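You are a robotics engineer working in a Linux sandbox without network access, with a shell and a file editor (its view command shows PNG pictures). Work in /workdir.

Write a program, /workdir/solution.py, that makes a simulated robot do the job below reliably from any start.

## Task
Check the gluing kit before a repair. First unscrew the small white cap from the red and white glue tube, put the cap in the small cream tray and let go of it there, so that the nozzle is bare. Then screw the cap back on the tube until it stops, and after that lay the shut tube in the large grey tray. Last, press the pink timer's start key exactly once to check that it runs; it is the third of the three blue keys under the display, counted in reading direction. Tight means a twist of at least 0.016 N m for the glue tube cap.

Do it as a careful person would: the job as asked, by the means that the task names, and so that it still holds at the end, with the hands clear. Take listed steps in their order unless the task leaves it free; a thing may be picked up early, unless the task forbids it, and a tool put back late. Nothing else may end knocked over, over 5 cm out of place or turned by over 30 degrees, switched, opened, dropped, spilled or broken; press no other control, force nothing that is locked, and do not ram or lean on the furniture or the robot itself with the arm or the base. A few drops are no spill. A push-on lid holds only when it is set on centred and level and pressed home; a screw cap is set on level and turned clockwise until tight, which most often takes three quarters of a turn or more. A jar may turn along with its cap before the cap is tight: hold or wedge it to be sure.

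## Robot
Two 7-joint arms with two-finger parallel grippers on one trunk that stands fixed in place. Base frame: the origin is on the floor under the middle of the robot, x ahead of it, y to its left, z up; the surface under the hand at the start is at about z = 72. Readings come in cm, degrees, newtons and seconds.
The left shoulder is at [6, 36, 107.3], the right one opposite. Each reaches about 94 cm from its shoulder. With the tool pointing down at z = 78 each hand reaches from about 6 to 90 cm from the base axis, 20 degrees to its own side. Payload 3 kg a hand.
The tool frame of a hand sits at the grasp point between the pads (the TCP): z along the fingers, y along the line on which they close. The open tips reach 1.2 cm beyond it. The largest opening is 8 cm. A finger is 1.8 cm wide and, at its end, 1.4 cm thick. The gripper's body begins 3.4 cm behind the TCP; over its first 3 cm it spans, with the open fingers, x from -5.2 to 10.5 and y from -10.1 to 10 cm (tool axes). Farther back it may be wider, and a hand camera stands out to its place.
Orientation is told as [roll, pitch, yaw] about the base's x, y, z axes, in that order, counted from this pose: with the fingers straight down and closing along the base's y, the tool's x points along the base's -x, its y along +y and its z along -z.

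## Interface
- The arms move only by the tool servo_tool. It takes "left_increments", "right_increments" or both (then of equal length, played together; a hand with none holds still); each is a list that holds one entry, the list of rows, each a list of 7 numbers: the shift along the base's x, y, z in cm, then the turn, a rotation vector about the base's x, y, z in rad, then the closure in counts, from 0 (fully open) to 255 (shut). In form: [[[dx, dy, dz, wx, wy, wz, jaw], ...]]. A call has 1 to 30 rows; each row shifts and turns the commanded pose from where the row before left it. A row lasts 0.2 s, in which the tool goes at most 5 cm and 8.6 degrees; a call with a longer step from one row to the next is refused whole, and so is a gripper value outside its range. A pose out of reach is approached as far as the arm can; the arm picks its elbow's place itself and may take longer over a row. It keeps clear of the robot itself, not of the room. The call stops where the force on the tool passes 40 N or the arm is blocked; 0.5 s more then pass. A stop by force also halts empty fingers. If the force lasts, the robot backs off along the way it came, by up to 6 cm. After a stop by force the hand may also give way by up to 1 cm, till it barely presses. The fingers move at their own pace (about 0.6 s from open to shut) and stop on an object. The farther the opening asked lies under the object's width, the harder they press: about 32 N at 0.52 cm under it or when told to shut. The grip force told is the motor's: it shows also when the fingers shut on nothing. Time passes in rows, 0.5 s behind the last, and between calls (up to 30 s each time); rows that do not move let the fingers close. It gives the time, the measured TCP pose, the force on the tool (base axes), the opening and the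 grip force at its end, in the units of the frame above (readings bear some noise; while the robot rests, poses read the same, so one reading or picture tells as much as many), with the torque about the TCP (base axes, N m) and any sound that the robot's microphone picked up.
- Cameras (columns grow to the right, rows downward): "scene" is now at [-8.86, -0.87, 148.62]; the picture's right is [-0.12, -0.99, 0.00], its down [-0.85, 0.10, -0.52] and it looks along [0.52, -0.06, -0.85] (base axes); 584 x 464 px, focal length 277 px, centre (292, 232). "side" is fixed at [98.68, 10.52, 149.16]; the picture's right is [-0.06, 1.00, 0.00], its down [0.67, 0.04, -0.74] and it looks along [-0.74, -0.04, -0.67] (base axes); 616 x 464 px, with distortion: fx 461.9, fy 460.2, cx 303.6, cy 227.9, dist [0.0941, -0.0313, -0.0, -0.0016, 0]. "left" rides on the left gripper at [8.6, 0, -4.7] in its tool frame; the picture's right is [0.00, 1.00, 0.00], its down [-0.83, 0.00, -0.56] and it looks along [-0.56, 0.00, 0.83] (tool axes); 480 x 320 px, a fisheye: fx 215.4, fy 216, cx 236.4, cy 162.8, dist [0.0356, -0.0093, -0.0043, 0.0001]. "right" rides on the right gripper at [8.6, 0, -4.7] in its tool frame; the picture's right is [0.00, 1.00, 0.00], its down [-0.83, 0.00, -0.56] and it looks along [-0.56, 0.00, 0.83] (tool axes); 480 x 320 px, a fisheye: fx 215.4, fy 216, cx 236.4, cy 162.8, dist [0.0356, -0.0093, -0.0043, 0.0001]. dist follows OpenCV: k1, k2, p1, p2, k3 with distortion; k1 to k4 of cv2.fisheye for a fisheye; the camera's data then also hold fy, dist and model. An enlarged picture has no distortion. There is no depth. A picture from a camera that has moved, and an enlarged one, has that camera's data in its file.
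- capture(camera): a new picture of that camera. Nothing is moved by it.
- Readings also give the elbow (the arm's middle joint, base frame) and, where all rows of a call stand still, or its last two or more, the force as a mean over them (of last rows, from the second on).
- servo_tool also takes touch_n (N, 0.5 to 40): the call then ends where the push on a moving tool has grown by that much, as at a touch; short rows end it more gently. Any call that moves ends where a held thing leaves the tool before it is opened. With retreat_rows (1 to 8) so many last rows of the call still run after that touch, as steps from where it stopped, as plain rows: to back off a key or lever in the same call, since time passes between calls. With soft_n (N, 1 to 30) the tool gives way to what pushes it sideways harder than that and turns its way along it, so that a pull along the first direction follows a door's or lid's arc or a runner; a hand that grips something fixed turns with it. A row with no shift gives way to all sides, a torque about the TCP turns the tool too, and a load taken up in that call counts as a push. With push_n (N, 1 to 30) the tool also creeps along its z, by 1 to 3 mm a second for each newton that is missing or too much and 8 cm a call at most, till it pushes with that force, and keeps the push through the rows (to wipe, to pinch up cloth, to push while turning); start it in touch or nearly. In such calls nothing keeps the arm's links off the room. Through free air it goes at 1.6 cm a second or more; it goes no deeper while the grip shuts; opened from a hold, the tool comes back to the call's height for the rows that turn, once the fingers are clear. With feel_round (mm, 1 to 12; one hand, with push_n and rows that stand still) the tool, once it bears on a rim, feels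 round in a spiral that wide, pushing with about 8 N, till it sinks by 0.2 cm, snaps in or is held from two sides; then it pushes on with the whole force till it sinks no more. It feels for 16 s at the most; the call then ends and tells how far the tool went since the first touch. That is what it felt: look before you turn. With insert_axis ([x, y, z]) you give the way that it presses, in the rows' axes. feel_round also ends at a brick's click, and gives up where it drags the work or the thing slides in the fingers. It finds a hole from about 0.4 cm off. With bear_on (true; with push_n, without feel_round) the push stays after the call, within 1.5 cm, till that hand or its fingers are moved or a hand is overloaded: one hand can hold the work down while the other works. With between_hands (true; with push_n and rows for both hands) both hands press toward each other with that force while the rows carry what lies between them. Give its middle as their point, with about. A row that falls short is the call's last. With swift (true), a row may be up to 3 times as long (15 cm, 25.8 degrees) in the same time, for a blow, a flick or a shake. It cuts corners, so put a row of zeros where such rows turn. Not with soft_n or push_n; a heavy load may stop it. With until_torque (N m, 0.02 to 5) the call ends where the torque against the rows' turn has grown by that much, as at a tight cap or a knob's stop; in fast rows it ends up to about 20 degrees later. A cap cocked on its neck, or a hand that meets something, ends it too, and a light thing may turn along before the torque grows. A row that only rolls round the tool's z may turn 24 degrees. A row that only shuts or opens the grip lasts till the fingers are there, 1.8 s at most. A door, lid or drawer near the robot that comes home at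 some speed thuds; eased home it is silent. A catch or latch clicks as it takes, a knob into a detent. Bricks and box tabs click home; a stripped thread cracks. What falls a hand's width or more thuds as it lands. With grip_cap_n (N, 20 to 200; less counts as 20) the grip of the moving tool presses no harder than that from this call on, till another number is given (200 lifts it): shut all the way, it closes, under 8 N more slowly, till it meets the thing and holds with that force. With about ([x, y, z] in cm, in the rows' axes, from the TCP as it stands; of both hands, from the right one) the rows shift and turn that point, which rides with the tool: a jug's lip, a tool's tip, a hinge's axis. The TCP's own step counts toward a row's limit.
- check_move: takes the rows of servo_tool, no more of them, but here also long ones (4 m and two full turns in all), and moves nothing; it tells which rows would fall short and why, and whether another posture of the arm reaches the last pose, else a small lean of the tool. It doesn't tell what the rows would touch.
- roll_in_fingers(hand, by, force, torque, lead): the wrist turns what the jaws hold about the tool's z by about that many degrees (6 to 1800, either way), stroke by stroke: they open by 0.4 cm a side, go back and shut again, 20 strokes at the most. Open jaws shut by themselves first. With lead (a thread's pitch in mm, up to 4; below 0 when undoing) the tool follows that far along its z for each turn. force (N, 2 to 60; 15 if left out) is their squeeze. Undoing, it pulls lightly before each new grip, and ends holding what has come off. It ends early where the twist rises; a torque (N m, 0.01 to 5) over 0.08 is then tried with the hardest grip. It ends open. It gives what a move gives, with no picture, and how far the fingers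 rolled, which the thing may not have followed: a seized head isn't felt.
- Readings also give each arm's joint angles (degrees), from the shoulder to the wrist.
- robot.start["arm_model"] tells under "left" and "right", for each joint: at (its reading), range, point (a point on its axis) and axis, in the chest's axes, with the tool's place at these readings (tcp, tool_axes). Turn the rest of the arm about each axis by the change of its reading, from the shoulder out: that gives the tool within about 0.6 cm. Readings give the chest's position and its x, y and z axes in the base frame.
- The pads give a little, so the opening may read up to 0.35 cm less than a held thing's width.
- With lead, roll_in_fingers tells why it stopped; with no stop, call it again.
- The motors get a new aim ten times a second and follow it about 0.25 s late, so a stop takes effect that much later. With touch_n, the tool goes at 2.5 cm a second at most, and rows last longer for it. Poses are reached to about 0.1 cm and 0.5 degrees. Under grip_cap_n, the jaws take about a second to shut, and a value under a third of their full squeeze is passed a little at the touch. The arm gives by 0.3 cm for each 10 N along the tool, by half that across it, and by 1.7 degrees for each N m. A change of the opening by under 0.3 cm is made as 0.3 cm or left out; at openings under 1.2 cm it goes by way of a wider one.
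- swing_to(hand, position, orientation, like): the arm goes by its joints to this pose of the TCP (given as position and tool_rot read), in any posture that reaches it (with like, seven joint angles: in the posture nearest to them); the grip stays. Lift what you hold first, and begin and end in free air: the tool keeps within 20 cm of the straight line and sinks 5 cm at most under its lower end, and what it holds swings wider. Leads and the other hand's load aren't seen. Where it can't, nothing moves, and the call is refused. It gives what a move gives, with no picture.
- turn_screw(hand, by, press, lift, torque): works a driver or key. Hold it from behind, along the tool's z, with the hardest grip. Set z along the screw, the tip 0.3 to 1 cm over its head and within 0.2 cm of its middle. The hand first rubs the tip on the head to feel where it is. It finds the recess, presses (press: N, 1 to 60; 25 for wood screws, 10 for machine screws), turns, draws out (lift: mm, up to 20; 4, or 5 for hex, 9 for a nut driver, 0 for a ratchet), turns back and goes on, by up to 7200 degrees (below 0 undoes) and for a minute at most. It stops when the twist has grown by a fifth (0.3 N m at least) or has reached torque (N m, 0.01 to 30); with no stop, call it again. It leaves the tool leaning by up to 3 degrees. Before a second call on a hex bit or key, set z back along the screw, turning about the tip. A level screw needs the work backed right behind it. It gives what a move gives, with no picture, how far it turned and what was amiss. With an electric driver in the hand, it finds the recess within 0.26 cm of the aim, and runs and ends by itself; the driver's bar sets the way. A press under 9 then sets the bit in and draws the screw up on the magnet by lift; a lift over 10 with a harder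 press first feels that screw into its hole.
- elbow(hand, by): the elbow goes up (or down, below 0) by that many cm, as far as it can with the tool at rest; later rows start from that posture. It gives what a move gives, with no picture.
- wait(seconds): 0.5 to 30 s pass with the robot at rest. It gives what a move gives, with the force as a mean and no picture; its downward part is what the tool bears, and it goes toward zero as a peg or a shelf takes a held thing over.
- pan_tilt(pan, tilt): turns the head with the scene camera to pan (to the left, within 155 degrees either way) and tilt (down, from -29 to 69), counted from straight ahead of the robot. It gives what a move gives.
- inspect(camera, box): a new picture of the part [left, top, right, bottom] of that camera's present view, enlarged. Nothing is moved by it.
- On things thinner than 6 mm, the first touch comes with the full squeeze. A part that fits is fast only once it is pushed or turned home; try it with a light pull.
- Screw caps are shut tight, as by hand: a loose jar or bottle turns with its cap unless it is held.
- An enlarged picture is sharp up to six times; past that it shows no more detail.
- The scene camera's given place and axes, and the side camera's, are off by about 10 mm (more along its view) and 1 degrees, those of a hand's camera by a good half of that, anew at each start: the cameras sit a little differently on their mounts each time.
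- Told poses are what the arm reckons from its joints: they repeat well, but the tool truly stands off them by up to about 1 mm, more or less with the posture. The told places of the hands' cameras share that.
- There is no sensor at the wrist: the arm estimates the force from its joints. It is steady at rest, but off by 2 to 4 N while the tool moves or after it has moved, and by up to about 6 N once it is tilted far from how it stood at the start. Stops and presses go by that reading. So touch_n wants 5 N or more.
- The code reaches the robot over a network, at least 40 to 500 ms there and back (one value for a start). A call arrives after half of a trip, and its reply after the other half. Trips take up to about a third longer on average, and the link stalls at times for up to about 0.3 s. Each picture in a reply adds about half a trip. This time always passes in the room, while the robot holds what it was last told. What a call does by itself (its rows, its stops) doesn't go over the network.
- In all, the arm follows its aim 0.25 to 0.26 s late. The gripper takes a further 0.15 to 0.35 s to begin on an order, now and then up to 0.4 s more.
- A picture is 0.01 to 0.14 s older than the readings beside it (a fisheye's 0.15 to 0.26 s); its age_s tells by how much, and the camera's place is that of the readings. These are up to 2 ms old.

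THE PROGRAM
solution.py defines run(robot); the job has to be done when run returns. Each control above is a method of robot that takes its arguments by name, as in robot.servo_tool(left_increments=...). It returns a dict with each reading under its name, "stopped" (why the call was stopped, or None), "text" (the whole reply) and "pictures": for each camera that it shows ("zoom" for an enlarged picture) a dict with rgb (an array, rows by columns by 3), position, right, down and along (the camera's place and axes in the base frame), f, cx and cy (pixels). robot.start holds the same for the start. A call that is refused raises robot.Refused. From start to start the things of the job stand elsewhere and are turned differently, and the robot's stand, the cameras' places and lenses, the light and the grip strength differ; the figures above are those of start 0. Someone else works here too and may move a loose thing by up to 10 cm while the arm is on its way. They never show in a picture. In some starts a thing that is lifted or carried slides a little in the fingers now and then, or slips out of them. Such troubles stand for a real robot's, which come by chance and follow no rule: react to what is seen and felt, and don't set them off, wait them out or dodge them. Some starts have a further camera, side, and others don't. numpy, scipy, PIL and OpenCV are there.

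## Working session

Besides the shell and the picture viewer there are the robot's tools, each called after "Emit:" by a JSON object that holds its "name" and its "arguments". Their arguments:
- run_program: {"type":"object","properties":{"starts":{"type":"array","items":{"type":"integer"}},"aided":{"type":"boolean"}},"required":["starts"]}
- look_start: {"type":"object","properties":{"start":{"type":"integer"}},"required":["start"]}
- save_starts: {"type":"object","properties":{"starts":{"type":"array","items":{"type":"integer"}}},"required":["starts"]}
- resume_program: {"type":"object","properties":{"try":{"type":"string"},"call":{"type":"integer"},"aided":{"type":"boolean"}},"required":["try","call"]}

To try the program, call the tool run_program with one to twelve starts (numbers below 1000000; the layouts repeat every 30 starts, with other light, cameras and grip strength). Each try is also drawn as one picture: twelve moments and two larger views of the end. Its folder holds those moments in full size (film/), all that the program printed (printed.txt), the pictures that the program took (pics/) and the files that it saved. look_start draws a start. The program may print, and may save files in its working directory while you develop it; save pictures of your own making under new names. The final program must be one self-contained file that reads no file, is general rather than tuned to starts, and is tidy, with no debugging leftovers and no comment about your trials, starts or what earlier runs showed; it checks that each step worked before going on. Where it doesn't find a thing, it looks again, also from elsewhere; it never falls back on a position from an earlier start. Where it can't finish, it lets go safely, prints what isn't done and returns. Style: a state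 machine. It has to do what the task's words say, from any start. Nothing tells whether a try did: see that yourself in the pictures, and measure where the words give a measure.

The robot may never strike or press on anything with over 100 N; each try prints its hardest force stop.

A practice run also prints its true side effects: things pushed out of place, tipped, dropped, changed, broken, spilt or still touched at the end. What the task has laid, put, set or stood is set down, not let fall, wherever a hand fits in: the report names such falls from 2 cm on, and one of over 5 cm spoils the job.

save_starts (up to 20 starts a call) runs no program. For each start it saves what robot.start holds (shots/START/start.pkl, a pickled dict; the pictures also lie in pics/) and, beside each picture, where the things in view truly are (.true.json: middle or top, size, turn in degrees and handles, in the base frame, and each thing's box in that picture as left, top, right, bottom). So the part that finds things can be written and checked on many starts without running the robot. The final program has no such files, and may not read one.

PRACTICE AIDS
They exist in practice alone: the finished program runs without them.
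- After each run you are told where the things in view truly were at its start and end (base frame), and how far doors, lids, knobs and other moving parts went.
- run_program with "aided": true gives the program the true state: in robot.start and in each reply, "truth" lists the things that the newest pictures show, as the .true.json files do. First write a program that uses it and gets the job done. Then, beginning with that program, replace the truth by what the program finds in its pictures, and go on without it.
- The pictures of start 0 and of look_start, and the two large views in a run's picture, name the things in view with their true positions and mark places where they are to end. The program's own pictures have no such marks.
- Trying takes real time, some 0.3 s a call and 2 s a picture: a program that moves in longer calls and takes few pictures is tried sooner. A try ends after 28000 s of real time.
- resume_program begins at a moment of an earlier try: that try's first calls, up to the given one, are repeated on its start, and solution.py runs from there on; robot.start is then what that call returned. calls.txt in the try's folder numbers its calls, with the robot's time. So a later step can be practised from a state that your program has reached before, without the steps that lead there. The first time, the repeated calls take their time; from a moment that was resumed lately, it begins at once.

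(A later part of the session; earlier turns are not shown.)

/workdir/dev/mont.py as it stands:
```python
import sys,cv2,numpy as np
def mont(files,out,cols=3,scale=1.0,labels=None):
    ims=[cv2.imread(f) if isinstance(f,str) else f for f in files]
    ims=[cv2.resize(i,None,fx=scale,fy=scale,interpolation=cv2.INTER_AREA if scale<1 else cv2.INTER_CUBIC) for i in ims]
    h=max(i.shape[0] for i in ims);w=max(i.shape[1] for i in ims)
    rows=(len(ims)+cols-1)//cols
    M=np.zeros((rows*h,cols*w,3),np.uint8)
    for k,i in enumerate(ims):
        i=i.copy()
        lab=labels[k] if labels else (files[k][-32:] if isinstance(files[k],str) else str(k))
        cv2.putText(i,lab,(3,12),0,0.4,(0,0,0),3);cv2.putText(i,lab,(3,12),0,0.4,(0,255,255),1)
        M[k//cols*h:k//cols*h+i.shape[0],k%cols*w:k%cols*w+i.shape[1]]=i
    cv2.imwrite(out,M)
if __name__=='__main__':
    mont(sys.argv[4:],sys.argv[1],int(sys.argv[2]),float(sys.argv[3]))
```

```bash
cd /workdir; cat src/f_job.py
```

```text
# ------------------------------------------------------------------- the job
# The right hand holds the tube upright; the left hand works the cap from above.

WORKSPACE = np.array([55.0, -5.0, TABLE]), (30, 50)     # its middle and its half size
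PARKED = {LEFT: (np.array([42.0, 40.0, 100.0]), 0, 0), RIGHT: (np.array([42.0, -32.0, 104.0]), 40, 0)}
HOLD_HEIGHT = 89.0
OVER_TUBE = 99.5            # the left hand passes over the held tube at this height
TUBE_GRASP = np.array([0.45, 0, -3.0])      # where the tool takes the tube, in the tube's frame
CAP_GRASP = 1.7             # how far over its mouth the tool takes an upright cap
CAP_WIDTHS = 0.55, 1.6
NECK_TOP = 0.18             # the mouth's height when the cap is caught on top of the neck
THREAD_TOP = -0.24          # its height when the cap sits on the start of the thread
PITCH = 0.2
WRIST_RANGE = -195, 105
FREE_TURN = 470             # so far a cap can be screwed on before it may come to its stop
TIGHT = 0.07                # the twist in N m at which the cap counts as tight


class State(Enum):
    SURVEY = auto()
    FETCH_TUBE = auto()
    UNSCREW = auto()
    STOW_CAP = auto()
    FETCH_CAP = auto()
    SEAT_CAP = auto()
    TIGHTEN = auto()
    LAY_TUBE = auto()
    PRESS_START = auto()
    DONE = auto()


class Cap(Enum):
    SHUT = auto()           # on the tube, to be unscrewed
    UPRIGHT = auto()        # held along the fingers
    CROSSWISE = auto()      # held by its sides, across the fingers
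    BY_ITS_ENDS = auto()
    LOOSE = auto()          # in the tray, or wherever it fell
    ON_NECK = auto()
    TIGHT = auto()


def upright(position, axis=Z):
    return pose(position, frame(axis, X if abs(axis[0]) < 0.9 else Y))


def tilted_to(placed, axis, pivot):
    """A move of the world about a pivot that brings the z axis of a pose onto an axis."""
    hinge = unit(np.cross(placed[:3, 2], axis))
    return pose(pivot, turn(hinge, angle_between(placed[:3, 2], axis))) @ pose(-pivot)


def depth_inside(placed, length, width, points):
    """How far points lie inside a rectangle on the table; below 0 for those outside."""
    over = abs(carry(inverse(placed), points)[..., :2]) - (length / 2, width / 2)
    return -np.linalg.norm(np.maximum(over, 0), axis=-1) - np.minimum(over.max(axis=-1), 0)


class Job:
    def __init__(self, robot):
        self.rig = Rig(robot)
        self.where = {}                 # the last known pose of each thing
        self.scene_error = np.zeros(3)  # what must be added to places that the scene camera gives
        self.hold = None                # where the right hand holds the tube up
        self.tube_in_hand = None        # its pose in the right tool's frame, while it is held
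        self.cap_in_hand = None         # its pose in the left tool's frame
        self.cap = Cap.SHUT
        self.cap_spot = None            # where a loose cap was let go
        self.turned = 0                 # how far the cap has been screwed on
        self.surveyed = self.cap_stowed = self.tube_laid = self.key_pressed = False

    # ---- the state machine

    def next_state(self):
        if not self.surveyed:
            return State.SURVEY
        if self.tube_laid:
            return State.DONE if self.key_pressed else State.PRESS_START
        if self.tube_in_hand is None:
            return State.FETCH_TUBE
        if self.cap in (Cap.UPRIGHT, Cap.CROSSWISE):
            return State.SEAT_CAP if self.cap_stowed else State.STOW_CAP
        return {Cap.SHUT: State.UNSCREW, Cap.BY_ITS_ENDS: State.STOW_CAP, Cap.LOOSE: State.FETCH_CAP,
                Cap.ON_NECK: State.TIGHTEN, Cap.TIGHT: State.LAY_TUBE}[self.cap]

    def run(self):
        visits = Counter()
        while (state := self.next_state()) is not State.DONE and visits[state] < 6:
            visits[state] += 1
            print(f"{self.rig.reading['clock']:.0f} s: {state.name}")
            try:
                getattr(self, state.name.lower())()
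            except Setback as setback:
                print(f"  {setback}")
                self.note(setback)
        self.finish()

    def note(self, setback):
        """Keep track of where a thing that slipped has gone."""
        if not isinstance(setback, Slipped):
            return
        spot = np.r_[self.rig.tool(setback.hand)[:2, 3], TABLE]
        if setback.hand == RIGHT:
            self.tube_in_hand = None
            self.where.pop(TUBE.name, None)
        if self.cap is not Cap.TIGHT and self.cap is not Cap.SHUT:
            if setback.hand == LEFT or self.cap is Cap.ON_NECK and not self.turned:
                self.cap, self.cap_spot = Cap.LOOSE, spot
        self.rig.call("wait", seconds=1.5)

    def finish(self):
        """Set down whatever is still held, clear the hands and say what is left undone."""
        undone = [step for step, done in (
            ("putting the cap in the cream tray", self.cap_stowed),
            ("screwing the cap back on", self.cap is Cap.TIGHT),
            ("laying the shut tube in the grey tray", self.tube_laid),
            ("pressing the timer's start key", self.key_pressed)) if not done]
        for step in (self.free_left_hand, self.free_right_hand, self.park_left, self.park_right):
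            try:
                step()
            except Setback as setback:
                print(f"  {setback}")
                self.note(setback)
        print("Not done: " + "; ".join(undone) if undone else "The job is done.")

    def free_left_hand(self):
        if self.cap in (Cap.UPRIGHT, Cap.CROSSWISE, Cap.BY_ITS_ENDS):
            self.stow_cap()

    def free_right_hand(self):
        if self.tube_in_hand is not None:
            self.lay_tube()

    # ---- getting the arms in and out of each other's way

    def leaning(self, hand):
        return yaw_and_lean(self.rig.aim[hand])[1] < -30

    def clear_left(self):
        """Bring the left hand up over the tube's height, fingers down."""
        rig = self.rig
        if rig.least_gap[LEFT] and self.cap in (Cap.SHUT, Cap.ON_NECK, Cap.TIGHT):
            rig.open(LEFT, 2.4)
        if self.leaning(LEFT):
            rig.rise(LEFT, OVER_TUBE - 2)
            away = np.r_[self.hold[0], self.hold[1] + 14, OVER_TUBE]
            rig.move({LEFT: rig.route(LEFT, (away, -100, -90), (away, -110, 0))})
        rig.rise(LEFT, OVER_TUBE)

    def park_left(self):
        self.clear_left()
        position, yaw, lean = PARKED[LEFT]
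        self.rig.go(LEFT, position if self.hold is None else np.r_[self.hold[0], position[1:]], yaw, lean)

    def right_hand_down(self):
        """Bring the right hand back from its sideways hold, fingers down."""
        if self.leaning(RIGHT):
            self.park_left()
            self.rig.move({RIGHT: self.rig.route(RIGHT, (self.hold, 100, -90), (self.hold, 110, 0))})
        self.rig.rise(RIGHT, HOLD_HEIGHT)

    def park_right(self):
        self.right_hand_down()
        self.rig.go(RIGHT, *PARKED[RIGHT])

    def make_room(self, spot):
        """Take the right hand away from a spot where the left hand has to work."""
        rig = self.rig
        if self.tube_in_hand is None:
            return self.park_right()
        if not self.leaning(RIGHT):
            self.hold_tube_up()
        if rig.aim[RIGHT][1, 3] > spot[1] - 16:
            if rig.aim[LEFT][1, 3] < rig.aim[RIGHT][1, 3] + 15:
                rig.rise(LEFT, OVER_TUBE - 2)
            way = max(self.hold[1] - spot[1] + 17, 0)
            rig.go(RIGHT, self.hold + (-min(way / 5, 6), -way, 0), 100 - min(way / 2, 20), -90)

    # ---- finding things

    def spot_in(self, view, thing, centre, half_size, least=0.45):
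        """The pose of a thing that a view shows round a point, or None."""
        for score, placed in search(view, thing, centre, half_size)[:3]:
            placed, share = refine([view], thing.shape, placed, thing.spread)
            if min(score, share) > least:
                return placed
        return None

    def look_for(self, camera, thing, centre, half_size, least=0.45):
        reach = np.broadcast_to(half_size, 2) + 0.5 * thing.radius
        view = self.rig.look(camera, centre + patch([-reach[0], reach[0]], [-reach[1], reach[1]], [0]))
        return self.spot_in(view, thing, centre, half_size, least)

    def find_on_table(self, thing, view=None):
        """Find a thing anywhere: with the scene camera, else with the hands' cameras."""
        view = view or self.rig.look("scene", WORKSPACE[0] + patch([-26, 26], [-48, 48], [0]))
        for camera in ("scene", "whole scene", RIGHT, LEFT):
            if camera != "scene":
                view = self.rig.look(camera.split()[-1])
            placed = self.spot_in(view, thing, *WORKSPACE, least=0.35)
            if placed is not None:
                self.where[thing.name] = placed if camera in HANDS else pose(self.scene_error) @ placed
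                return self.where[thing.name]
        self.where.pop(thing.name, None)
        raise Setback(f"the {thing.name} is not to be seen")

    def approach(self, hand, thing, hover):
        """Bring a hand over a thing, which may have been moved; hover(pose) gives the place."""
        for _ in range(4):
            if thing.name not in self.where:
                self.rig.rise(hand, 96)
                self.find_on_table(thing)
            spot, yaw = thing.spot(self.where[thing.name])
            self.rig.go(hand, *hover(self.where[thing.name]), still=1)
            placed = self.look_for(hand, thing, spot, 6)
            if placed is None:
                placed = self.spot_in(self.rig.look(hand), thing, spot, 16)
            if placed is None:
                del self.where[thing.name]
                continue
            self.where[thing.name] = placed
            new_spot, new_yaw = thing.spot(placed)
            if np.linalg.norm(new_spot - spot) < 4 and abs(wrap(new_yaw - yaw, -thing.period / 2, thing.period)) < 25:
                return placed
        raise Setback(f"the {thing.name} was not found from near by")

    def confirm(self, hand, thing, points):
        """Measure a thing once more from close by, just before touching it."""
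        view = self.rig.look(hand, carry(self.where[thing.name], points))
        placed, share = refine([view], thing.shape, self.where[thing.name], thing.spread)
        if share < 0.45:
            raise Setback(f"the {thing.name} is no longer where it was")
        self.where[thing.name] = placed
        return placed

    def survey(self):
        rig = self.rig
        sway = np.random.default_rng(int(rig.reading["clock"])).uniform(-6, 6, 3) * (1, 1, 0.4)
        if rig.reading["clock"] > 10:
            rig.call("pan_tilt", pan=float(2 * sway[0] - 5), tilt=float(55 + sway[1]))
            rig.look("scene")
        else:
            sway *= 0
        rig.move({hand: rig.route(hand, (PARKED[hand][0] + sway, *PARKED[hand][1:])) for hand in HANDS})
        rig.calibrate()
        view = rig.look("scene", WORKSPACE[0] + patch([-26, 26], [-48, 48], [0]))
        self.scene_error = np.zeros(3)
        seen = GREY_TRAY.spot(self.find_on_table(GREY_TRAY, view))[0]
        placed = self.look_for(RIGHT, GREY_TRAY, seen, 9, least=0.35)
        if placed is None:
            raise Setback("the hand's camera does not show the grey tray")
        self.where[GREY_TRAY.name], self.scene_error = placed, GREY_TRAY.spot(placed)[0] - seen
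        for thing in (TUBE, CREAM_TRAY, TIMER):
            self.find_on_table(thing, view)
        self.hold = np.array([np.clip(TUBE.spot(self.where[TUBE.name])[0][0] + 10, 44, 66), 6, HOLD_HEIGHT])
        self.surveyed = True

    # ---- the tube

    def tube_grasp(self, tube, over=0.0):
        """Position, yaw and lean of the right tool for taking a tube that lies so."""
        position = carry(tube, TUBE_GRASP * Z) + TUBE_GRASP[0] * Z
        position[2] = max(position[2], TABLE + TIP + 0.2) + over
        yaw = self.rig.easy_yaw(RIGHT, position, yaw_of(tube[:3, 2]))
        return position, yaw, float(np.clip(angle_between(tube[:3, 2], Z) - 90, -12, 25))

    def fetch_tube(self):
        rig = self.rig
        self.right_hand_down()
        if rig.aim[LEFT][1, 3] < PARKED[LEFT][0][1] - 8:
            self.park_left()
        rig.opening[RIGHT] = 5.0
        tube = self.approach(RIGHT, TUBE, lambda tube: self.tube_grasp(tube, 14))
        rig.go(RIGHT, *self.tube_grasp(tube, 4.5), still=1)
        tube = self.confirm(RIGHT, TUBE, patch([0], [-3, 3], [-13, 3]))
        rig.go(RIGHT, *self.tube_grasp(tube, 2.5))
        if rig.go(RIGHT, *self.tube_grasp(tube), step=0.5, touch_n=9):
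            rig.shift(RIGHT, 0.25 * Z)
        if not rig.grasp(RIGHT, 1.5, 3.2):
            rig.open(RIGHT, 5)
            raise Setback("the fingers missed the tube")
        grasped = inverse(rig.tool(RIGHT)) @ tube
        self.tube_in_hand = pose(grasped[:3, 3] * (1, 0, 1), frame(grasped[:3, 2] * (1, 0, 1), -Z))
        rig.shift(RIGHT, 7 * Z, step=2)

    def measure_grip(self):
        """See in the right hand's camera how the tube now sits in the fingers."""
        view = self.rig.look(RIGHT, carry(self.rig.tool(RIGHT) @ self.tube_in_hand,
                                          patch([0], [-2, 2], [-TUBE_LENGTH, 1])))
        about_pads = nudge((0, 0, TUBE_GRASP[2]))
        pads = view.tool @ self.tube_in_hand @ about_pads
        for spread in ((0.25, 0.05, 0.3, 1, 3, 3), (0.6, 0.1, 1.0, 2, 10, 10)):
            step, shares = fit(lambda step: [(view, gripped_tube_shape, inverse(view.eye) @ pads
                                              @ nudge(step) @ inverse(about_pads))], spread)
            if shares[0] > 0.42:
                self.tube_in_hand = inverse(view.tool) @ pads @ nudge(step) @ inverse(about_pads)
                return view
        raise Setback("the tube does not sit in the fingers as it should")

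    def hold_tube_up(self):
        """Hold the tube upright at the working place."""
        rig = self.rig
        stops = [(self.hold, 100, -90)]
        if self.leaning(RIGHT):
            if np.linalg.norm(rig.aim[RIGHT][:3, 3] - self.hold) > 3:
                self.clear_left()
        else:
            rig.rise(RIGHT, HOLD_HEIGHT - 6)
            stops.insert(0, (self.hold, 110, 0))
        if np.linalg.norm(rig.aim[RIGHT][:3, 3] - self.hold) > 3 or len(stops) > 1:
            rig.move({RIGHT: rig.route(RIGHT, *stops)}, still=1)
        view = self.measure_grip()
        tube = view.tool @ self.tube_in_hand
        if angle_between(tube[:3, 2], Z) > 2.5:
            rig.move({RIGHT: [tilted_to(tube, Z, view.tool[:3, 3]) @ rig.aim[RIGHT]]}, swing=4, still=1)
            view = self.measure_grip()
        return view

    def over_tube(self, tube, height, yaw):
        """The left tool's pose on the axis of the tube."""
        return pose(carry(tube, height * Z), frame(-tube[:3, 2], -heading(yaw)))

    def bring_left_over(self, tube, height, yaw):
        rig, goal = self.rig, self.over_tube(tube, height, yaw)
        way = [goal]
        if np.linalg.norm(rig.aim[LEFT][:2, 3] - goal[:2, 3]) > 2:
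< truncated lines 327-526 >
...  rig.move({LEFT: [mouth_at(3)]}, step=1.2)
            raise Setback("the cap does not go over the neck")
        for height in THREAD_TOP - np.arange(0.05, 0.5, 0.12):
            rig.move({LEFT: [mouth_at(height, aside)]}, still=2)
            if rig.force(RIGHT)[2] < unloaded - 1.5:
                break
        else:
            rig.move({LEFT: [mouth_at(3)]}, step=1.2)
            raise Setback("the cap met no thread")
        self.where[TUBE.name] = pose(tube[:3, :3] @ (*aside, 0)) @ tube
        crosswise, self.cap = self.cap is Cap.CROSSWISE, Cap.ON_NECK
        if crosswise:
            rig.open(LEFT, 2.6)
            rig.move({LEFT: [rig.aim[LEFT] @ nudge((0, 0, -5))]}, step=1.5)

    def retake_cap_on_neck(self):
        """Take the cap, which sits on the neck, from above."""
        rig = self.rig
        self.clear_left()
        rig.opening[LEFT] = 2.6
        from_below = self.hold_tube_up()
        self.bring_left_over(from_below.tool @ self.tube_in_hand, 5.8, -80)
        tube, views, _ = self.sight_tube(from_below, gripped_tube_shape, (0, 90))
        cap, share = refine(views, cap_shape, tube @ nudge((0, 0, THREAD_TOP)), (0.06, 0.06, 0.25, 5, 5))
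        if share < 0.28:
            self.cap, self.cap_spot = Cap.LOOSE, np.r_[self.hold[:2], TABLE]
            raise Setback("the cap is no longer on the neck")
        height = carry(inverse(tube), cap[:3, 3])[2]
        self.grip_cap(self.over_tube(tube, height + CAP_GRASP, 10))
        self.where[TUBE.name], self.cap_in_hand = tube, upright((0, 0, CAP_GRASP), -Z)
        if not self.turned:
            rig.move({LEFT: [rig.aim[LEFT] @ nudge((0, 0, 0.12))]}, still=2)

    def twist(self, tube):
        """The clockwise torque about the tube's axis that the right hand bears."""
        arm = self.rig.tool(RIGHT)[:3, 3] - tube[:3, 3]
        moment = self.rig.reading[RIGHT + "_moment"] + np.cross(arm / 100, self.rig.force(RIGHT))
        return -float(moment @ tube[:3, 2])

    def start_thread(self, tube):
        """Turn the cap about the tube's axis, and check that the thread has taken it."""
        rig = self.rig
        angles = np.arange(8, rig.wrist(LEFT) - WRIST_RANGE[0], 8)
        rig.move({LEFT: [tube @ nudge((0, 0, -PITCH * a / 360, 0, 0, -a)) @ inverse(tube) @ rig.aim[LEFT]
                         for a in angles]}, still=2)
        if not self.cap_is_caught():
            self.cap = Cap.UPRIGHT
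            rig.move({LEFT: [rig.aim[LEFT] @ nudge((0, 0, -3.2))]}, step=1.2)
            raise Setback("the thread did not take the cap")
        self.turned = angles[-1]
        rig.open(LEFT, 2.3)
        height = THREAD_TOP - PITCH * self.turned / 360 + CAP_GRASP
        rig.move({LEFT: [self.over_tube(tube, height, yaw_and_lean(rig.aim[LEFT])[0])]})

    def tighten(self):
        rig = self.rig
        if not rig.least_gap[LEFT]:
            self.retake_cap_on_neck()
        tube = self.where[TUBE.name]
        if not self.turned:
            self.start_thread(tube)
        twist = 0.0
        while twist < TIGHT:
            if self.turned > 2 * FREE_TURN + 200:
                self.cap = Cap.SHUT
                raise Setback("the cap turns without coming to a stop")
            if not rig.least_gap[LEFT] or rig.wrist(LEFT) < WRIST_RANGE[0] + 8:
                rig.open(LEFT, 2.3)
                rig.spin(LEFT, 60 * int((WRIST_RANGE[1] + 5 - rig.wrist(LEFT)) / 60), still=3)
                slack = self.twist(tube)
                if not rig.grasp(LEFT, *CAP_WIDTHS):
                    raise Slipped(LEFT)
            elif not twist:
                slack = self.twist(tube)
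            angle = max(7, min(FREE_TURN - self.turned, rig.wrist(LEFT) - WRIST_RANGE[0]))
            rig.spin(LEFT, -angle, PITCH, swing=12, still=3)
            self.turned += angle
            twist = self.twist(tube) - slack
        print(f"  the cap stopped after {self.turned:.0f} degrees, at {twist:.2f} N m")
        rig.open(LEFT, 2.4)
        self.check_cap_home()

    def check_cap_home(self):
        rig = self.rig
        rig.move({LEFT: [rig.aim[LEFT] @ nudge((0, 0, -4.2))]}, step=1.5)
        yaw = wrap(yaw_and_lean(rig.aim[LEFT])[0], -260)
        tube, views, _ = self.sight_tube(self.measure_grip(), gripped_tube_shape, (-80 - yaw, 90))
        cap, share = refine(views, cap_shape, tube @ nudge((0, 0, CAP_HOME)), (0.06, 0.06, 0.2, 4, 4))
        height = carry(inverse(tube), cap[:3, 3])[2]
        if share < 0.25 or height > CAP_HOME + 0.22 or angle_between(cap[:3, 2], tube[:3, 2]) > 6:
            self.cap = Cap.SHUT
            raise Setback("the cap does not sit home on the tube")
        self.cap = Cap.TIGHT

    # ---- the cap off the tube

    def stow_cap(self):
        rig = self.rig
        standing = self.cap is Cap.UPRIGHT

        def hover(tray, height=11.0):
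            spot, yaw = CREAM_TRAY.spot(tray)
            yaw = wrap(yaw + (120 if standing else 90), -110, 180)
            return spot + height * Z + (height > 9) * heading(yaw), yaw, 0

        if self.leaning(LEFT):
            self.clear_left()
        for _ in range(3):
            tray = self.where.get(CREAM_TRAY.name)
            spot = CREAM_TRAY.spot(self.find_on_table(CREAM_TRAY) if tray is None else tray)[0]
            self.make_room(spot)
            rig.rise(LEFT, TABLE + 11)
            tray = self.approach(LEFT, CREAM_TRAY, hover)
            if np.linalg.norm(CREAM_TRAY.spot(tray)[0] - spot) < 4:
                break
        spot, yaw, _ = hover(tray, 0.3)
        goal = pose(spot, pointing_down(yaw))
        if standing:
            self.measure_held_cap(rig.look(LEFT, ball(rig.tool(LEFT)[:3, 3], 2.3)))
            cap = goal @ self.cap_in_hand
            if angle_between(cap[:3, 2], Z) > 4:
                goal = tilted_to(cap, Z, spot) @ goal
            goal = pose(spot - carry(goal, self.cap_in_hand[:3, 3])) @ goal
        else:
            goal = pose((TIP + 0.05) * Z) @ goal
        rig.move({LEFT: rig.route(LEFT, (goal[:3, 3] + 4 * Z, yaw, 0))[:-1] + [pose(3 * Z) @ goal]})
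        if rig.move({LEFT: [pose(0.6 * Z) @ goal]}, step=0.5, still=2, touch_n=8):
            rig.rise(LEFT, TABLE + 11)
            raise Setback("something is in the way over the cream tray")
        if not rig.lower_until_borne(LEFT, 1.2):
            raise Setback("the cap did not meet the floor of the tray")
        rig.shift(LEFT, 0.08 * Z)
        released = rig.tool(LEFT) @ self.cap_in_hand
        rig.open(LEFT, rig.gap(LEFT) + 1.2)
        self.cap, self.cap_spot = Cap.LOOSE, np.r_[spot[:2], TABLE]
        rig.shift(LEFT, 3.5 * Z, step=1.2)
        thing, cap = self.find_cap(released if standing else None)
        tray = self.look_for(LEFT, CREAM_TRAY, self.cap_spot, 4, least=0.33)
        self.where[CREAM_TRAY.name] = self.where[CREAM_TRAY.name] if tray is None else tray
        if depth_inside(self.where[CREAM_TRAY.name], 10, 7, carry(cap, 1.2 * Z)) < 0:
            raise Setback("the cap is not inside the cream tray")
        self.cap_stowed = True
        print("  the cap rests in the cream tray")

    def view_cap(self, spot, yaw):
        """Two views of the table round a spot, from the left hand."""
        rig, views = self.rig, []
        rig.go(LEFT, spot + 8.5 * Z, yaw, still=1)
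        for angle in (0, -60):
            if angle:
                rig.spin(LEFT, angle, still=1)
            views.append(rig.look(LEFT, ball(spot + 1.2 * Z, 4)))
        return views

    def best_cap(self, views, candidates):
        """Of some guesses (thing, pose), the one that fits the views best, if any fits."""
        fits = [(*refine(views, cap_shape, placed, thing.spread), thing) for thing, placed in candidates]
        placed, share, thing = max(fits, key=lambda fitted: fitted[1], default=(None, 0, None))
        return (thing, placed) if share > 0.45 else None

    def cap_guesses(self, view, centre, half_size, count):
        matches = [(score, thing, placed) for thing in (LYING_CAP, STANDING_CAP)
                   for score, placed in search(view, thing, centre, half_size)]
        return [match[1:] for match in sorted(matches, key=lambda match: -match[0])[:count]]

    def examine_for_cap(self, spot, expected=None):
        views = self.view_cap(spot, yaw_and_lean(self.rig.aim[LEFT])[0])
        found = None if expected is None else self.best_cap(views, [(STANDING_CAP, expected)])
        if not found:
            guesses = [guess for view in views for guess in self.cap_guesses(view, spot, 3.5, 3)]
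            guesses += [(thing, placed @ nudge((0, 0, CAP_LENGTH, 180))) for thing, placed in guesses
                        if thing is LYING_CAP]
            found = self.best_cap(views, guesses)
        return found

    def find_cap(self, expected=None):
        """Find the loose cap, first where it was let go and then ever farther from there."""
        rig, examined = self.rig, []
        found = expected is not None and self.examine_for_cap(self.cap_spot, expected)
        for offset in ((0, 0), (-2, 20), (-2, -20), (18, 0), (16, 20), (16, -20)):
            if found:
                break
            centre = self.cap_spot + (*offset, 0)
            self.make_room(centre - 6 * Y)
            rig.rise(LEFT, TABLE + 18)
            rig.go(LEFT, centre + (2, 0, 21), 0, still=1)
            view = rig.look(LEFT, centre + patch([-14, 14], [-14, 14], [0]))
            for thing, placed in self.cap_guesses(view, centre, 14, 4):
                spot = thing.spot(placed)[0]
                if not found and all(np.linalg.norm(spot - other) > 2.5 for other in examined):
                    examined.append(spot)
                    self.make_room(spot)
                    rig.go(LEFT, spot + 12 * Z, 10)
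                    found = self.examine_for_cap(spot)
        if not found:
            raise Setback("the cap is not to be seen")
        self.where["cap"] = found
        self.cap_spot = found[0].spot(found[1])[0]
        return found

    def clearance(self, tool, opening):
        """How far the left hand at a pose stays from the trays' walls and from the timer."""
        side = opening / 2
        hand = carry(tool, np.vstack([
            patch([-0.9, 0, 0.9], np.outer([-1, 1], side + np.array([0, 0.7, 1.45])).ravel(), [TIP, -0.5]),
            patch([-1, 1], [-side - 2.7, side + 2.7], [-2]),
            patch([-2, 0, 2], np.linspace(-10, 10, 21), [-3.4]),
            patch(np.linspace(3, 10.5, 8), [-2, 0, 2], [-3.4])]))
        room = 9.0
        for thing, length, width, height in ((CREAM_TRAY, 11, 8, 2.2), (GREY_TRAY, 26, 18, 5.3), (TIMER, 8, 8, 4.7)):
            low = hand[hand[:, 2] < TABLE + height]
            if thing.name in self.where and len(low):
                depth = depth_inside(self.where[thing.name] @ inverse(thing.rest), length, width, low)
                room = min(room, (-depth if thing is TIMER else abs(depth - 0.25) - 0.25).min())
        return room

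    def grasp_for_lying(self, cap):
        """The best way to take a lying cap: its hold, the tool's pose and the opening."""
        along, options = yaw_of(cap[:3, 2]), []
        for hold, yaws, height, opening in ((Cap.CROSSWISE, [0], 0.9, 2.2),
                                            (Cap.BY_ITS_ENDS, [90, 270], 1.56, 4.2),
                                            (Cap.CROSSWISE, [180], 0.9, 2.2)):
            for yaw, skew, dx, dy in product(yaws, (0, -15, 15), (0, -0.3, 0.3, -0.55, 0.55), (0, -0.25, 0.25)):
                axes = pointing_down(along + yaw + skew)
                tool = pose(carry(cap, height * Z) + axes @ (dx, dy, -0.65), axes)
                tool[2, 3] = max(tool[2, 3], TABLE + TIP + 0.08)
                kind = Cap.BY_ITS_ENDS if yaw == 180 else hold
                merit = (min(self.clearance(tool, opening), 0.4) - 0.002 * abs(skew)
                         - 0.1 * (abs(dx) + abs(dy)) - 0.12 * (kind is Cap.BY_ITS_ENDS))
                options.append((merit, kind, tool, opening))
        return max(options, key=lambda option: option[0])[1:]

    def fetch_cap(self):
        rig = self.rig
        if "cap" not in self.where:
            if self.leaning(LEFT) or rig.aim[LEFT][2, 3] > HOLD_HEIGHT:
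                self.clear_left()
            rig.opening[LEFT] = 2.6
            self.find_cap()
        thing, cap = self.where.pop("cap")
        if thing is STANDING_CAP:
            hold, opening = Cap.UPRIGHT, 2.4
            goal = pose(carry(cap, CAP_GRASP * Z), pointing_down(yaw_and_lean(rig.aim[LEFT])[0]))
        else:
            hold, goal, opening = self.grasp_for_lying(cap)
        rig.opening[LEFT] = opening
        position = goal[:3, 3]
        yaw = rig.easy_yaw(LEFT, position, yaw_and_lean(goal)[0])
        rig.move({LEFT: rig.route(LEFT, (position + 6 * Z, yaw, 0), (position + 3.2 * Z, yaw, 0))}, still=1)
        near, share = refine([rig.look(LEFT, ball(carry(cap, 1.5 * Z), 2.4))], cap_shape, cap, (0.1, 0.1, 0.1, 2, 2))
        if share < 0.3:
            raise Setback("the cap is no longer where it was")
        if rig.go(LEFT, position, yaw, step=0.5, touch_n=8):
            rig.shift(LEFT, 0.2 * Z)
        if not rig.grasp(LEFT, *((2.4, 3.7) if opening > 3 else CAP_WIDTHS)):
            rig.open(LEFT, opening)
            raise Setback("the fingers missed the cap")
        held = inverse(rig.tool(LEFT)) @ cap
        self.cap = hold
        self.cap_in_hand = pose(held[:3, 3] * (1, 0, 1), frame(held[:3, 2] * (1, 0.001, 1), X if thing is STANDING_CAP else Z))
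        rig.shift(LEFT, 4 * Z, step=1.5)

    # ---- the timer

    def press_start(self):
        rig = self.rig
        if rig.aim[RIGHT][1, 3] > -10:
            self.park_right()
        rig.opening[LEFT] = 0

        def finger_over(timer, height):
            """The tool's place with the leading edge of its shut fingers over the start key."""
            key, yaw = carry(timer, START_KEY + (0.1, -0.55, height)), yaw_of(timer[:3, 1]) - 90
            return key - pointing_down(yaw, -10) @ (-0.89, 0, TIP), rig.easy_yaw(LEFT, key, yaw), -10

        timer = self.approach(LEFT, TIMER, lambda timer: (finger_over(timer, 0)[0] + (2, 0, 13), finger_over(timer, 0)[1], 0))
        rig.go(LEFT, *finger_over(timer, 3.5), still=1)
        timer = self.confirm(LEFT, TIMER, patch([-1.5, 5], [-4.5, 4.5], [0]))
        rig.go(LEFT, *finger_over(timer, 0.5), step=1.2, still=2)
        unloaded = rig.force(LEFT) @ timer[:3, 2]
        for height in np.arange(0.2, -0.9, -0.1):
            rig.go(LEFT, *finger_over(timer, height), still=2)
            push = rig.force(LEFT) @ timer[:3, 2] - unloaded
            if push > 9:
                break
        self.key_pressed = True
        rig.go(LEFT, *finger_over(timer, 3.5), step=1.5, still=1)
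        self.confirm(LEFT, TIMER, patch([-1.5, 5], [-4.5, 4.5], [0]))
        rig.call("wait", seconds=2)
        self.confirm(LEFT, TIMER, patch([-1.5, 5], [-4.5, 4.5], [0]))


def run(robot):
    Job(robot).run()
```

```bash
cd /workdir; sed -n 320,535p src/f_job.py
```

```text
        """The left tool's pose on the axis of the tube."""
        return pose(carry(tube, height * Z), frame(-tube[:3, 2], -heading(yaw)))

    def bring_left_over(self, tube, height, yaw):
        rig, goal = self.rig, self.over_tube(tube, height, yaw)
        way = [goal]
        if np.linalg.norm(rig.aim[LEFT][:2, 3] - goal[:2, 3]) > 2:
            rig.rise(LEFT, goal[2, 3] - 1)
        rig.move({LEFT: rig.route(LEFT, (goal[:3, 3], yaw, 0))[:-1] + way}, still=1)

    def sight_tube(self, from_below, top_shape, spins):
        """The held tube's pose, from the right hand's view and from left views between spins."""
        rig, guess = self.rig, from_below.tool @ self.tube_in_hand
        views = []
        for angle in spins:
            if angle:
                rig.spin(LEFT, angle, still=1)
            views.append(rig.look(LEFT, carry(guess, np.r_[ball(1.2 * Z, 1.8), ball(-11 * Z, 1.5)])))

        def scene(step):
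            tube = guess @ nudge(step[:6])
            return ([(view, shape, inverse(view.eye) @ tube)
                     for shape in (top_shape, gripped_tube_shape) for view in views]
                    + [(from_below, gripped_tube_shape, inverse(pose(step[6:]) @ from_below.eye) @ tube)])

        step, shares = fit(scene, (0.25, 0.15, 0.25, 1, 1.5, 3, 0.12, 0.12, 0.12))
        if shares[len(views):].mean() < 0.28:
            raise Setback("the left hand's camera does not show the tube")
        return guess @ nudge(step[:6]), views, shares[:len(views)].mean()

    def lay_tube(self):
        rig = self.rig
        self.right_hand_down()
        for _ in range(4):
            if GREY_TRAY.name not in self.where:
                rig.go(RIGHT, self.hold + (0, 4, 4), 110)
                self.find_on_table(GREY_TRAY)
            spot, yaw = GREY_TRAY.spot(self.where[GREY_TRAY.name])
            yaw = rig.easy_yaw(RIGHT, spot, yaw, 180)
            middle = spot + 1.8 * heading(yaw)
            rig.move({RIGHT: rig.route(RIGHT, (middle + 16 * Z, yaw, -5), (middle + 11 * Z, yaw, -5))}, still=1)
            if self.grey_tray_unmoved():
                break
            del self.where[GREY_TRAY.name]
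            rig.rise(RIGHT, HOLD_HEIGHT)
        else:
            raise Setback("the grey tray was not found from near by")
        self.measure_grip()
        slope = angle_between(self.tube_in_hand[:3, 2], -Z) - 90
        lean = float(np.clip(-5 - slope, -9, 9))
        underside = carry(pose(axes=pointing_down(yaw, lean)) @ self.tube_in_hand,
                          [(0, 0, -1.2), (0, 0, -TUBE_LENGTH)])[:, 2] - (1.2, 0.1)
        height = max(0.6 - underside.min(), 2.2)
        rig.go(RIGHT, middle + (height + 1.5) * Z, yaw, lean, step=2.5)
        if rig.go(RIGHT, middle + height * Z, yaw, lean, step=0.3, touch_n=7):
            rig.shift(RIGHT, 0.2 * Z)
        if rig.aim[RIGHT][2, 3] > TABLE + height + 1.2:
            raise Setback("something is in the way over the grey tray")
        rig.open(RIGHT, 4.6)
        self.where[TUBE.name], self.tube_in_hand = rig.tool(RIGHT) @ self.tube_in_hand, None
        rig.move({RIGHT: [pose(5 * Z) @ rig.aim[RIGHT]]}, step=1.7)
        rig.go(RIGHT, middle + 21 * Z, yaw, still=1)
        view = rig.look(RIGHT, spot + patch([-15, 15], [-15, 15], [0]))
        tube, tray = (self.spot_in(view, thing, spot, 8, 0.3) for thing in (TUBE, GREY_TRAY))
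        if tube is None:
            raise Setback("the tube is not to be seen in the grey tray")
        tray = self.where[GREY_TRAY.name] if tray is None else tray
        if depth_inside(tray, 26, 18, carry(tube, [2.5 * Z, -TUBE_LENGTH * Z])).min() < 0:
            raise Setback("the tube does not lie inside the grey tray")
        self.tube_laid = True

    def grey_tray_unmoved(self):
        """The tube hides the tray from the hand's camera, so the scene camera checks it."""
        seen = pose(-self.scene_error) @ self.where[GREY_TRAY.name]
        view = self.rig.look("scene", ball(seen[:3, 3], 20))
        placed, share = refine([view], GREY_TRAY.shape, seen, (0.5, 0.5, 0.2, 1, 1, 2))
        return share > 0.33 and np.linalg.norm(placed[:2, 3] - seen[:2, 3]) < 1.2

    # ---- the cap on the tube

    def grip_cap(self, goal):
        """Come down over the upright cap to a pose of the left tool, and shut the fingers."""
        rig = self.rig
        rig.move({LEFT: [goal @ nudge((0, 0, -3)), goal @ nudge((0, 0, -1.2)), goal]}, step=1.2, still=1)
        if not rig.grasp(LEFT, *CAP_WIDTHS):
            rig.open(LEFT, 2.4)
            raise Setback("the fingers missed the cap")

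    def fresh_grip(self, angle):
        """Let the cap go, roll the wrist by whole sixths of a turn, and take the cap again."""
        self.rig.open(LEFT, 2.3)
        self.rig.spin(LEFT, 60 * int(angle / 60))
        if not self.rig.grasp(LEFT, *CAP_WIDTHS):
            raise Slipped(LEFT)

    def cap_is_caught(self):
        """Pull lightly at the cap: the other hand feels it if the thread holds."""
        rig, rest = self.rig, self.rig.aim[LEFT]
        before = rig.force(RIGHT)[2]
        rig.move({LEFT: [rest @ nudge((0, 0, -0.2))]}, still=2)
        slack = max(before, rig.force(RIGHT)[2]) if before < 0 else before
        rig.move({LEFT: [rest @ nudge((0, 0, -0.42))]}, still=2)
        caught = rig.force(RIGHT)[2] > slack + 2 and rig.force(RIGHT)[2] > before + 4
        if caught:
            rig.move({LEFT: [rest @ nudge((0, 0, -0.1))]})
        return caught

    def unscrew(self):
        rig = self.rig
        self.clear_left()
        rig.opening[LEFT] = 2.4
        from_below = self.hold_tube_up()
        self.bring_left_over(from_below.tool @ self.tube_in_hand, 5.2, 10)
        tube, _, share = self.sight_tube(from_below, tight_cap_shape, (0, -90, -90))
        if share < 0.25:
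            raise Setback("the cap is not to be seen on the tube")
        on_flats = wrap(yaw_of(tube[:3, 0]) - 90, -205, 60)
        self.grip_cap(self.over_tube(tube, CAP_HOME + CAP_GRASP, on_flats))
        for stroke in range(6):
            if stroke:
                self.fresh_grip(WRIST_RANGE[0] + 15 - rig.wrist(LEFT))
            rig.spin(LEFT, min(240, WRIST_RANGE[1] - rig.wrist(LEFT)), PITCH, swing=15, still=2)
            if stroke >= 2 and not self.cap_is_caught():
                break
        else:
            raise Setback("the cap does not come off")
        self.cap, self.turned = Cap.UPRIGHT, 0
        self.cap_in_hand = upright((0, 0, CAP_GRASP), -Z)
        rig.move({LEFT: [rig.aim[LEFT] @ nudge((0, 0, -3.4))]}, step=1.2)
        rig.spin(LEFT, 10 - wrap(yaw_and_lean(rig.aim[LEFT])[0], -150), still=1)
        self.sight_cap_and_neck(from_below, tube)
        print("  the cap is off and the nozzle is bare")

    def measure_held_cap(self, view):
        """See in a view of the left hand how the cap sits in its fingers."""
        across = self.cap is Cap.CROSSWISE
        about_pads = nudge((0, 0, 0.7))
        pads = view.tool @ self.cap_in_hand @ about_pads
        for spread in ((0.12, 0.03, 0.15, 1, 3), (0.35, 0.05, 0.4, 2, 10)):
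            step, shares = fit(lambda step: [(view, cap_shape, inverse(view.eye) @ pads
                                              @ nudge(step) @ inverse(about_pads))], spread)
            if shares[0] > (0.3 if across else 0.35):
                self.cap_in_hand = inverse(view.tool) @ pads @ nudge(step) @ inverse(about_pads)
                return
        raise Setback("the cap does not sit in the fingers as it should")

    def sight_cap_and_neck(self, from_below, guess):
        """The poses of the tube and of the cap held over it, from close views of both hands."""
        rig = self.rig
        cap = rig.tool(LEFT) @ self.cap_in_hand
        near = np.r_[ball(carry(guess, -Z), 1.6), ball(cap[:3, 3], 1.2)]
        left = rig.look(LEFT, np.r_[near, ball(carry(cap, CAP_LENGTH * Z), 0.8)])
        right = rig.look(RIGHT, near)
        self.measure_held_cap(left)
        cap = left.tool @ self.cap_in_hand
        top_shape = nozzle_shape if self.cap is Cap.UPRIGHT else gripped_tube_shape

        def scene(step):
            tube, held, off = guess @ nudge(step[:6]), cap @ nudge(step[9:]), pose(step[6:9])
            by_left, by_right = inverse(left.eye), inverse(off @ right.eye)
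            return [(left, top_shape, by_left @ tube), (right, mouth_shape, by_right @ held),
                    (left, gripped_tube_shape, by_left @ tube), (left, cap_shape, by_left @ held),
                    (right, gripped_tube_shape, by_right @ tube),
                    (from_below, gripped_tube_shape, inverse(off @ from_below.eye) @ tube)]

        step, shares = fit(scene, (0.12, 0.12, 0.15, 0.6, 0.8, 2, 0.1, 0.1, 0.1, 0.12, 0.04, 0.12, 1, 2))
        if shares[0] < 0.25 or shares[1] < 0.35:
            raise Setback("the bare nozzle and the cap's mouth are not to be seen")
        self.cap_in_hand = inverse(left.tool) @ cap @ nudge(step[9:])
        return guess @ nudge(step[:6]), cap @ nudge(step[9:])

    def seat_cap(self):
        rig = self.rig
        if not self.leaning(LEFT) and np.linalg.norm(rig.aim[LEFT][:2, 3] - self.hold[:2]) > 3:
            rig.rise(LEFT, TABLE + 9)
            side = 0 if self.cap is Cap.UPRIGHT else 14
            rig.go(LEFT, np.r_[self.hold[:2] + (0, side), OVER_TUBE], -110 if side else 10)
        from_below = self.hold_tube_up()
        guess = from_below.tool @ self.tube_in_hand
        if self.cap is Cap.UPRIGHT:
            self.bring_left_over(guess, 3.0 + self.cap_in_hand[2, 3], 10)
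            guess = self.sight_tube(from_below, nozzle_shape, (-90, 90))[0]
        else:
            over = carry(guess, 3.4 * Z) - pointing_down(-100, -90) @ self.cap_in_hand[:3, 3]
            rig.move({LEFT: rig.route(LEFT, (rig.aim[LEFT][:3, 3], -100, -90),
                                      (over + 2 * Z, -100, -90), (over, -100, -90))}, still=1)
        tube, cap = self.sight_cap_and_neck(from_below, guess)
        if angle_between(cap[:3, 2], tube[:3, 2]) > 3:
            rig.move({LEFT: [tilted_to(cap, tube[:3, 2], cap[:3, 3]) @ rig.aim[LEFT]]}, still=1)
            tube, cap = self.sight_cap_and_neck(from_below, tube)
        aligned = pose(tube[:3, 3] - cap[:3, 3]) @ rig.aim[LEFT]

        def mouth_at(height, aside=(0, 0)):
            return pose(tube[:3, :3] @ (*aside, height)) @ aligned

        rig.move({LEFT: [mouth_at(2.4), mouth_at(NECK_TOP + 0.3)]}, step=0.8, still=2)
        unloaded = rig.force(RIGHT)[2]
        tries = [(0, 0)] + [radius * heading(angle)[:2] for radius, count in ((0.08, 6), (0.16, 12))
                            for angle in np.arange(count) * 360 / count]
        for aside in tries:
            rig.move({LEFT: [mouth_at(NECK_TOP + 0.2, aside), mouth_at(THREAD_TOP + 0.1, aside)]},
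                     step=0.2, still=2)
            if rig.force(RIGHT)[2] > unloaded - 2.5:
                break
            rig.move({LEFT: [mouth_at(NECK_TOP + 0.2, aside)]})
        else:
            rig.move({LEFT: [mouth_at(3)]}, step=1.2)
            raise Setback("the cap does not go over the neck")
        for height in THREAD_TOP - np.arange(0.05, 0.5, 0.12):
            rig.move({LEFT: [mouth_at(height, aside)]}, still=2)
            if rig.force(RIGHT)[2] < unloaded - 1.5:
                break
        else:
            rig.move({LEFT: [mouth_at(3)]}, step=1.2)
            raise Setback("the cap met no thread")
        self.where[TUBE.name] = pose(tube[:3, :3] @ (*aside, 0)) @ tube
```

```bash
cd /workdir; cat dev/build.sh dev/dv.py; grep -n "as much\|stopped" dev/aided1.py | head -20; ls runs/013_start39; head -50 runs/013_start39/calls.txt
```

```text
#!/bin/bash
# usage: build.sh [extra files...]   (no args: the clean program)
cd /workdir; cat src/*.py "$@" > solution.py; python3 -m py_compile solution.py && python3 -m pyflakes solution.py 2>/dev/null | head; wc -l solution.py
import sys,glob,pickle,time
sys.path.insert(0,'/workdir/dev')
from mont import mont
for _f in sorted(glob.glob('/workdir/src/[a-d]_*.py')): exec(compile(open(_f).read(),_f,'exec'))
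np.set_printoptions(precision=3,suppress=True,linewidth=200)
def L(r): return pickle.load(open(f'/workdir/runs/{r}/log.pkl','rb'))
def S(k): return pickle.load(open(f'/workdir/shots/{k}/start.pkl','rb'))
def draw(items,scale=1):
    ims={}
    for view,shape,placed in items:
        im=ims.setdefault(id(view),cv2.resize(view.rgb[:,:,::-1].copy(),None,fx=scale,fy=scale,interpolation=cv2.INTER_CUBIC))
        rows=shape(inverse(placed)[:3,3])
        for (u,v),c in zip(pixels(view.lens,carry(placed,rows[:,:3])),rows[:,9:]):
            if abs(u)<5e3 and abs(v)<5e3: cv2.circle(im,(int(((u+.5)*scale-.5)*16),int(((v+.5)*scale-.5)*16)),20,(255,255,0) if c.any() else (0,255,0),-1,cv2.LINE_AA,4)
    return list(ims.values())
def rd(st,h): return pose(st[h+'_position'],Rotation.from_euler('xyz',st[h+'_tool_rot'],degrees=True).as_matrix()@np.diag([-1.,1,-1]))
def tr(e,n):
    for t in e['truth'] or []:
        if t['name']==n and 'centre' in t:return t
class Run:
    def __init__(s,r):
        s.name=r;s.log=L(r);s.m={}
        for h in('left','right'):
            c=[(View(e['pic'],None),e['state'][h+'_finger_gap']) for e in s.log if e['cam']==h and e['tag'] in('fingers','around_cap')]
            v,sh=fit(lambda v:[(w,fingers_shape(g),inverse(MOUNT@nudge(v))) for w,g in c],MOUNT_SPREAD);s.m[h]=nudge(v)
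    def view(s,i):
        e=s.log[i];E=told_eye(e['pic'])
        if e['cam'] in s.m:return View(e['pic'],E@s.m[e['cam']],E@inverse(MOUNT))
        return View(e['pic'],E)
    def idx(s,*tags,cam=None):return [i for i,e in enumerate(s.log) if e['tag'] in tags and cam in(None,e['cam'])]
def bundle(P,groups,free,widths=(6,5,4,4,3,3,2,2,1.5,1.5,1.2,1.2,1,1)):
    """groups: list of dict(items=[(view,shapefn(q,eye))],T=world pose,sp=spread)"""
    Q=lambda P:type('o',(),P);n=len(free);V=np.zeros((len(groups),6))
    for w in widths:
        H=np.zeros((n+6*len(groups),)*2);b=np.zeros(len(H))
        for i,g in enumerate(groups):
            v=V[i];g['sh']=[]
            for vw,fn in g['items']:
                pl=lambda v:inverse(vw.eye)@g['T']@nudge(v);T=pl(v);eye=inverse(T)[:3,3];rows=fn(Q(P),eye);px=lambda p,T=T:pixels(vw.lens,carry(T,p));s0=px(rows[:,:3])
                nm=unit(px(rows[:,:3]+.01*rows[:,3:6])-s0)@[[0,1],[-1,0]];nm*=np.where((nm*(px(rows[:,:3]+.01*rows[:,6:9])-s0)).sum(1)<0,-1,1)[:,None]
                J=[]
                for k in free:
                    r2=fn(Q({**P,k:P[k]+.002}),eye);J.append(((px(r2[:,:3])-s0)*nm).sum(1)/.002 if len(r2)==len(rows) else 0*s0[:,0])
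                J=np.array(J+[((px(rows[:,:3],pl(v+.01*d))-s0)*nm).sum(1)/.01 for d in np.eye(6)]).T
                ins=((s0>3)&(s0<np.subtract(vw.rgb.shape[1::-1],4))).all(1);s0=s0.clip(-99,999)
                o,wt=vw.edges(s0,nm,rows[:,9:],16);m=wt*np.exp(-.5*(o/w)**2);t=m.max(1)*ins;ms=(m*o).sum(1)/(m.sum(1)+1e-9)
                ix=np.r_[:n,n+6*i:n+6*i+6];H[np.ix_(ix,ix)]+=(J.T*t)@J/4;b[ix]+=(t*ms)@J/4;g['sh'].append(round(t.sum()/max(1,ins.sum()),2))
            ix=np.r_[n+6*i:n+6*i+6];sp=np.array(g['sp']);H[ix,ix]+=1/sp**2;b[ix]-=v/sp**2
        H[range(n),range(n)]+=1/.1**2
        d=np.linalg.solve(H,b)
        for j,k in enumerate(free):P[k]+=d[j]
        V+=d[n:].reshape(-1,6)
    sd=np.sqrt(np.diag(np.linalg.inv(H)))
    print(' '.join(f'{k}={P[k]:.3f}±{s:.3f}' for k,s in zip(free,sd)))
    for g,v in zip(groups,V):g['T']=g['T']@nudge(v)
def gdraw(P,g,scale=1):
    q=type('o',(),P);return draw([(vw,(lambda e,fn=fn:fn(q,e)),inverse(vw.eye)@g['T']) for vw,fn in g['items']],scale)
def gfit(P,g,sp=None):
    q=type('o',(),P);v,sh=fit(lambda v:[(vw,(lambda e,fn=fn:fn(q,e)),inverse(vw.eye)@g['T']@nudge(v)) for vw,fn in g['items']],sp or g['sp']);g['T']=g['T']@nudge(v);return v,sh
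21:        e={k:v for k,v in extra(o).items() if v and k!='clock' and not k.startswith('stopped in')}
38:            if o['stopped']:
40:                if 'as much as was asked' not in o['stopped'] and 'torque' not in o['stopped']:
41:                    s.snap('stop','scene');s.call('wait',seconds=1.5);s.snap('stop','scene');s.snap('stop','left');s.snap('stop','right');raise Abort(o['stopped'])
calls.txt
film
film.png
log.pkl
pics
printed.txt
solution.py
1 1.9 s servo_tool
2 2.1 s inspect
3 2.4 s inspect
4 2.7 s inspect
5 7.4 s servo_tool
6 7.6 s inspect
7 9.1 s servo_tool
8 9.3 s inspect
9 9.7 s inspect
10 11.1 s servo_tool
11 13.2 s servo_tool
12 13.4 s inspect
13 14.7 s servo_tool
14 14.9 s inspect
15 19.9 s servo_tool
16 20.2 s inspect
17 22.6 s servo_tool
18 22.9 s inspect
19 24.3 s servo_tool
20 24.5 s inspect
21 26.3 s servo_tool
22 26.6 s inspect
23 28.4 s servo_tool
24 28.6 s inspect
25 30.5 s servo_tool
26 30.8 s inspect
27 32.6 s servo_tool
28 37.4 s servo_tool
29 38.7 s servo_tool
30 41.9 s servo_tool
31 43.6 s servo_tool
32 48.4 s servo_tool
33 49.5 s servo_tool
34 52.6 s servo_tool
35 54.2 s servo_tool
36 59.0 s servo_tool
37 60.3 s servo_tool
38 60.5 s inspect
39 62.0 s servo_tool
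40 63.7 s servo_tool
41 63.9 s inspect
42 64.2 s inspect
43 66.6 s servo_tool
44 69.3 s servo_tool
45 69.5 s inspect
46 69.9 s inspect
47 71.5 s servo_tool
48 71.8 s inspect
49 73.2 s servo_tool
50 74.5 s servo_tool
```

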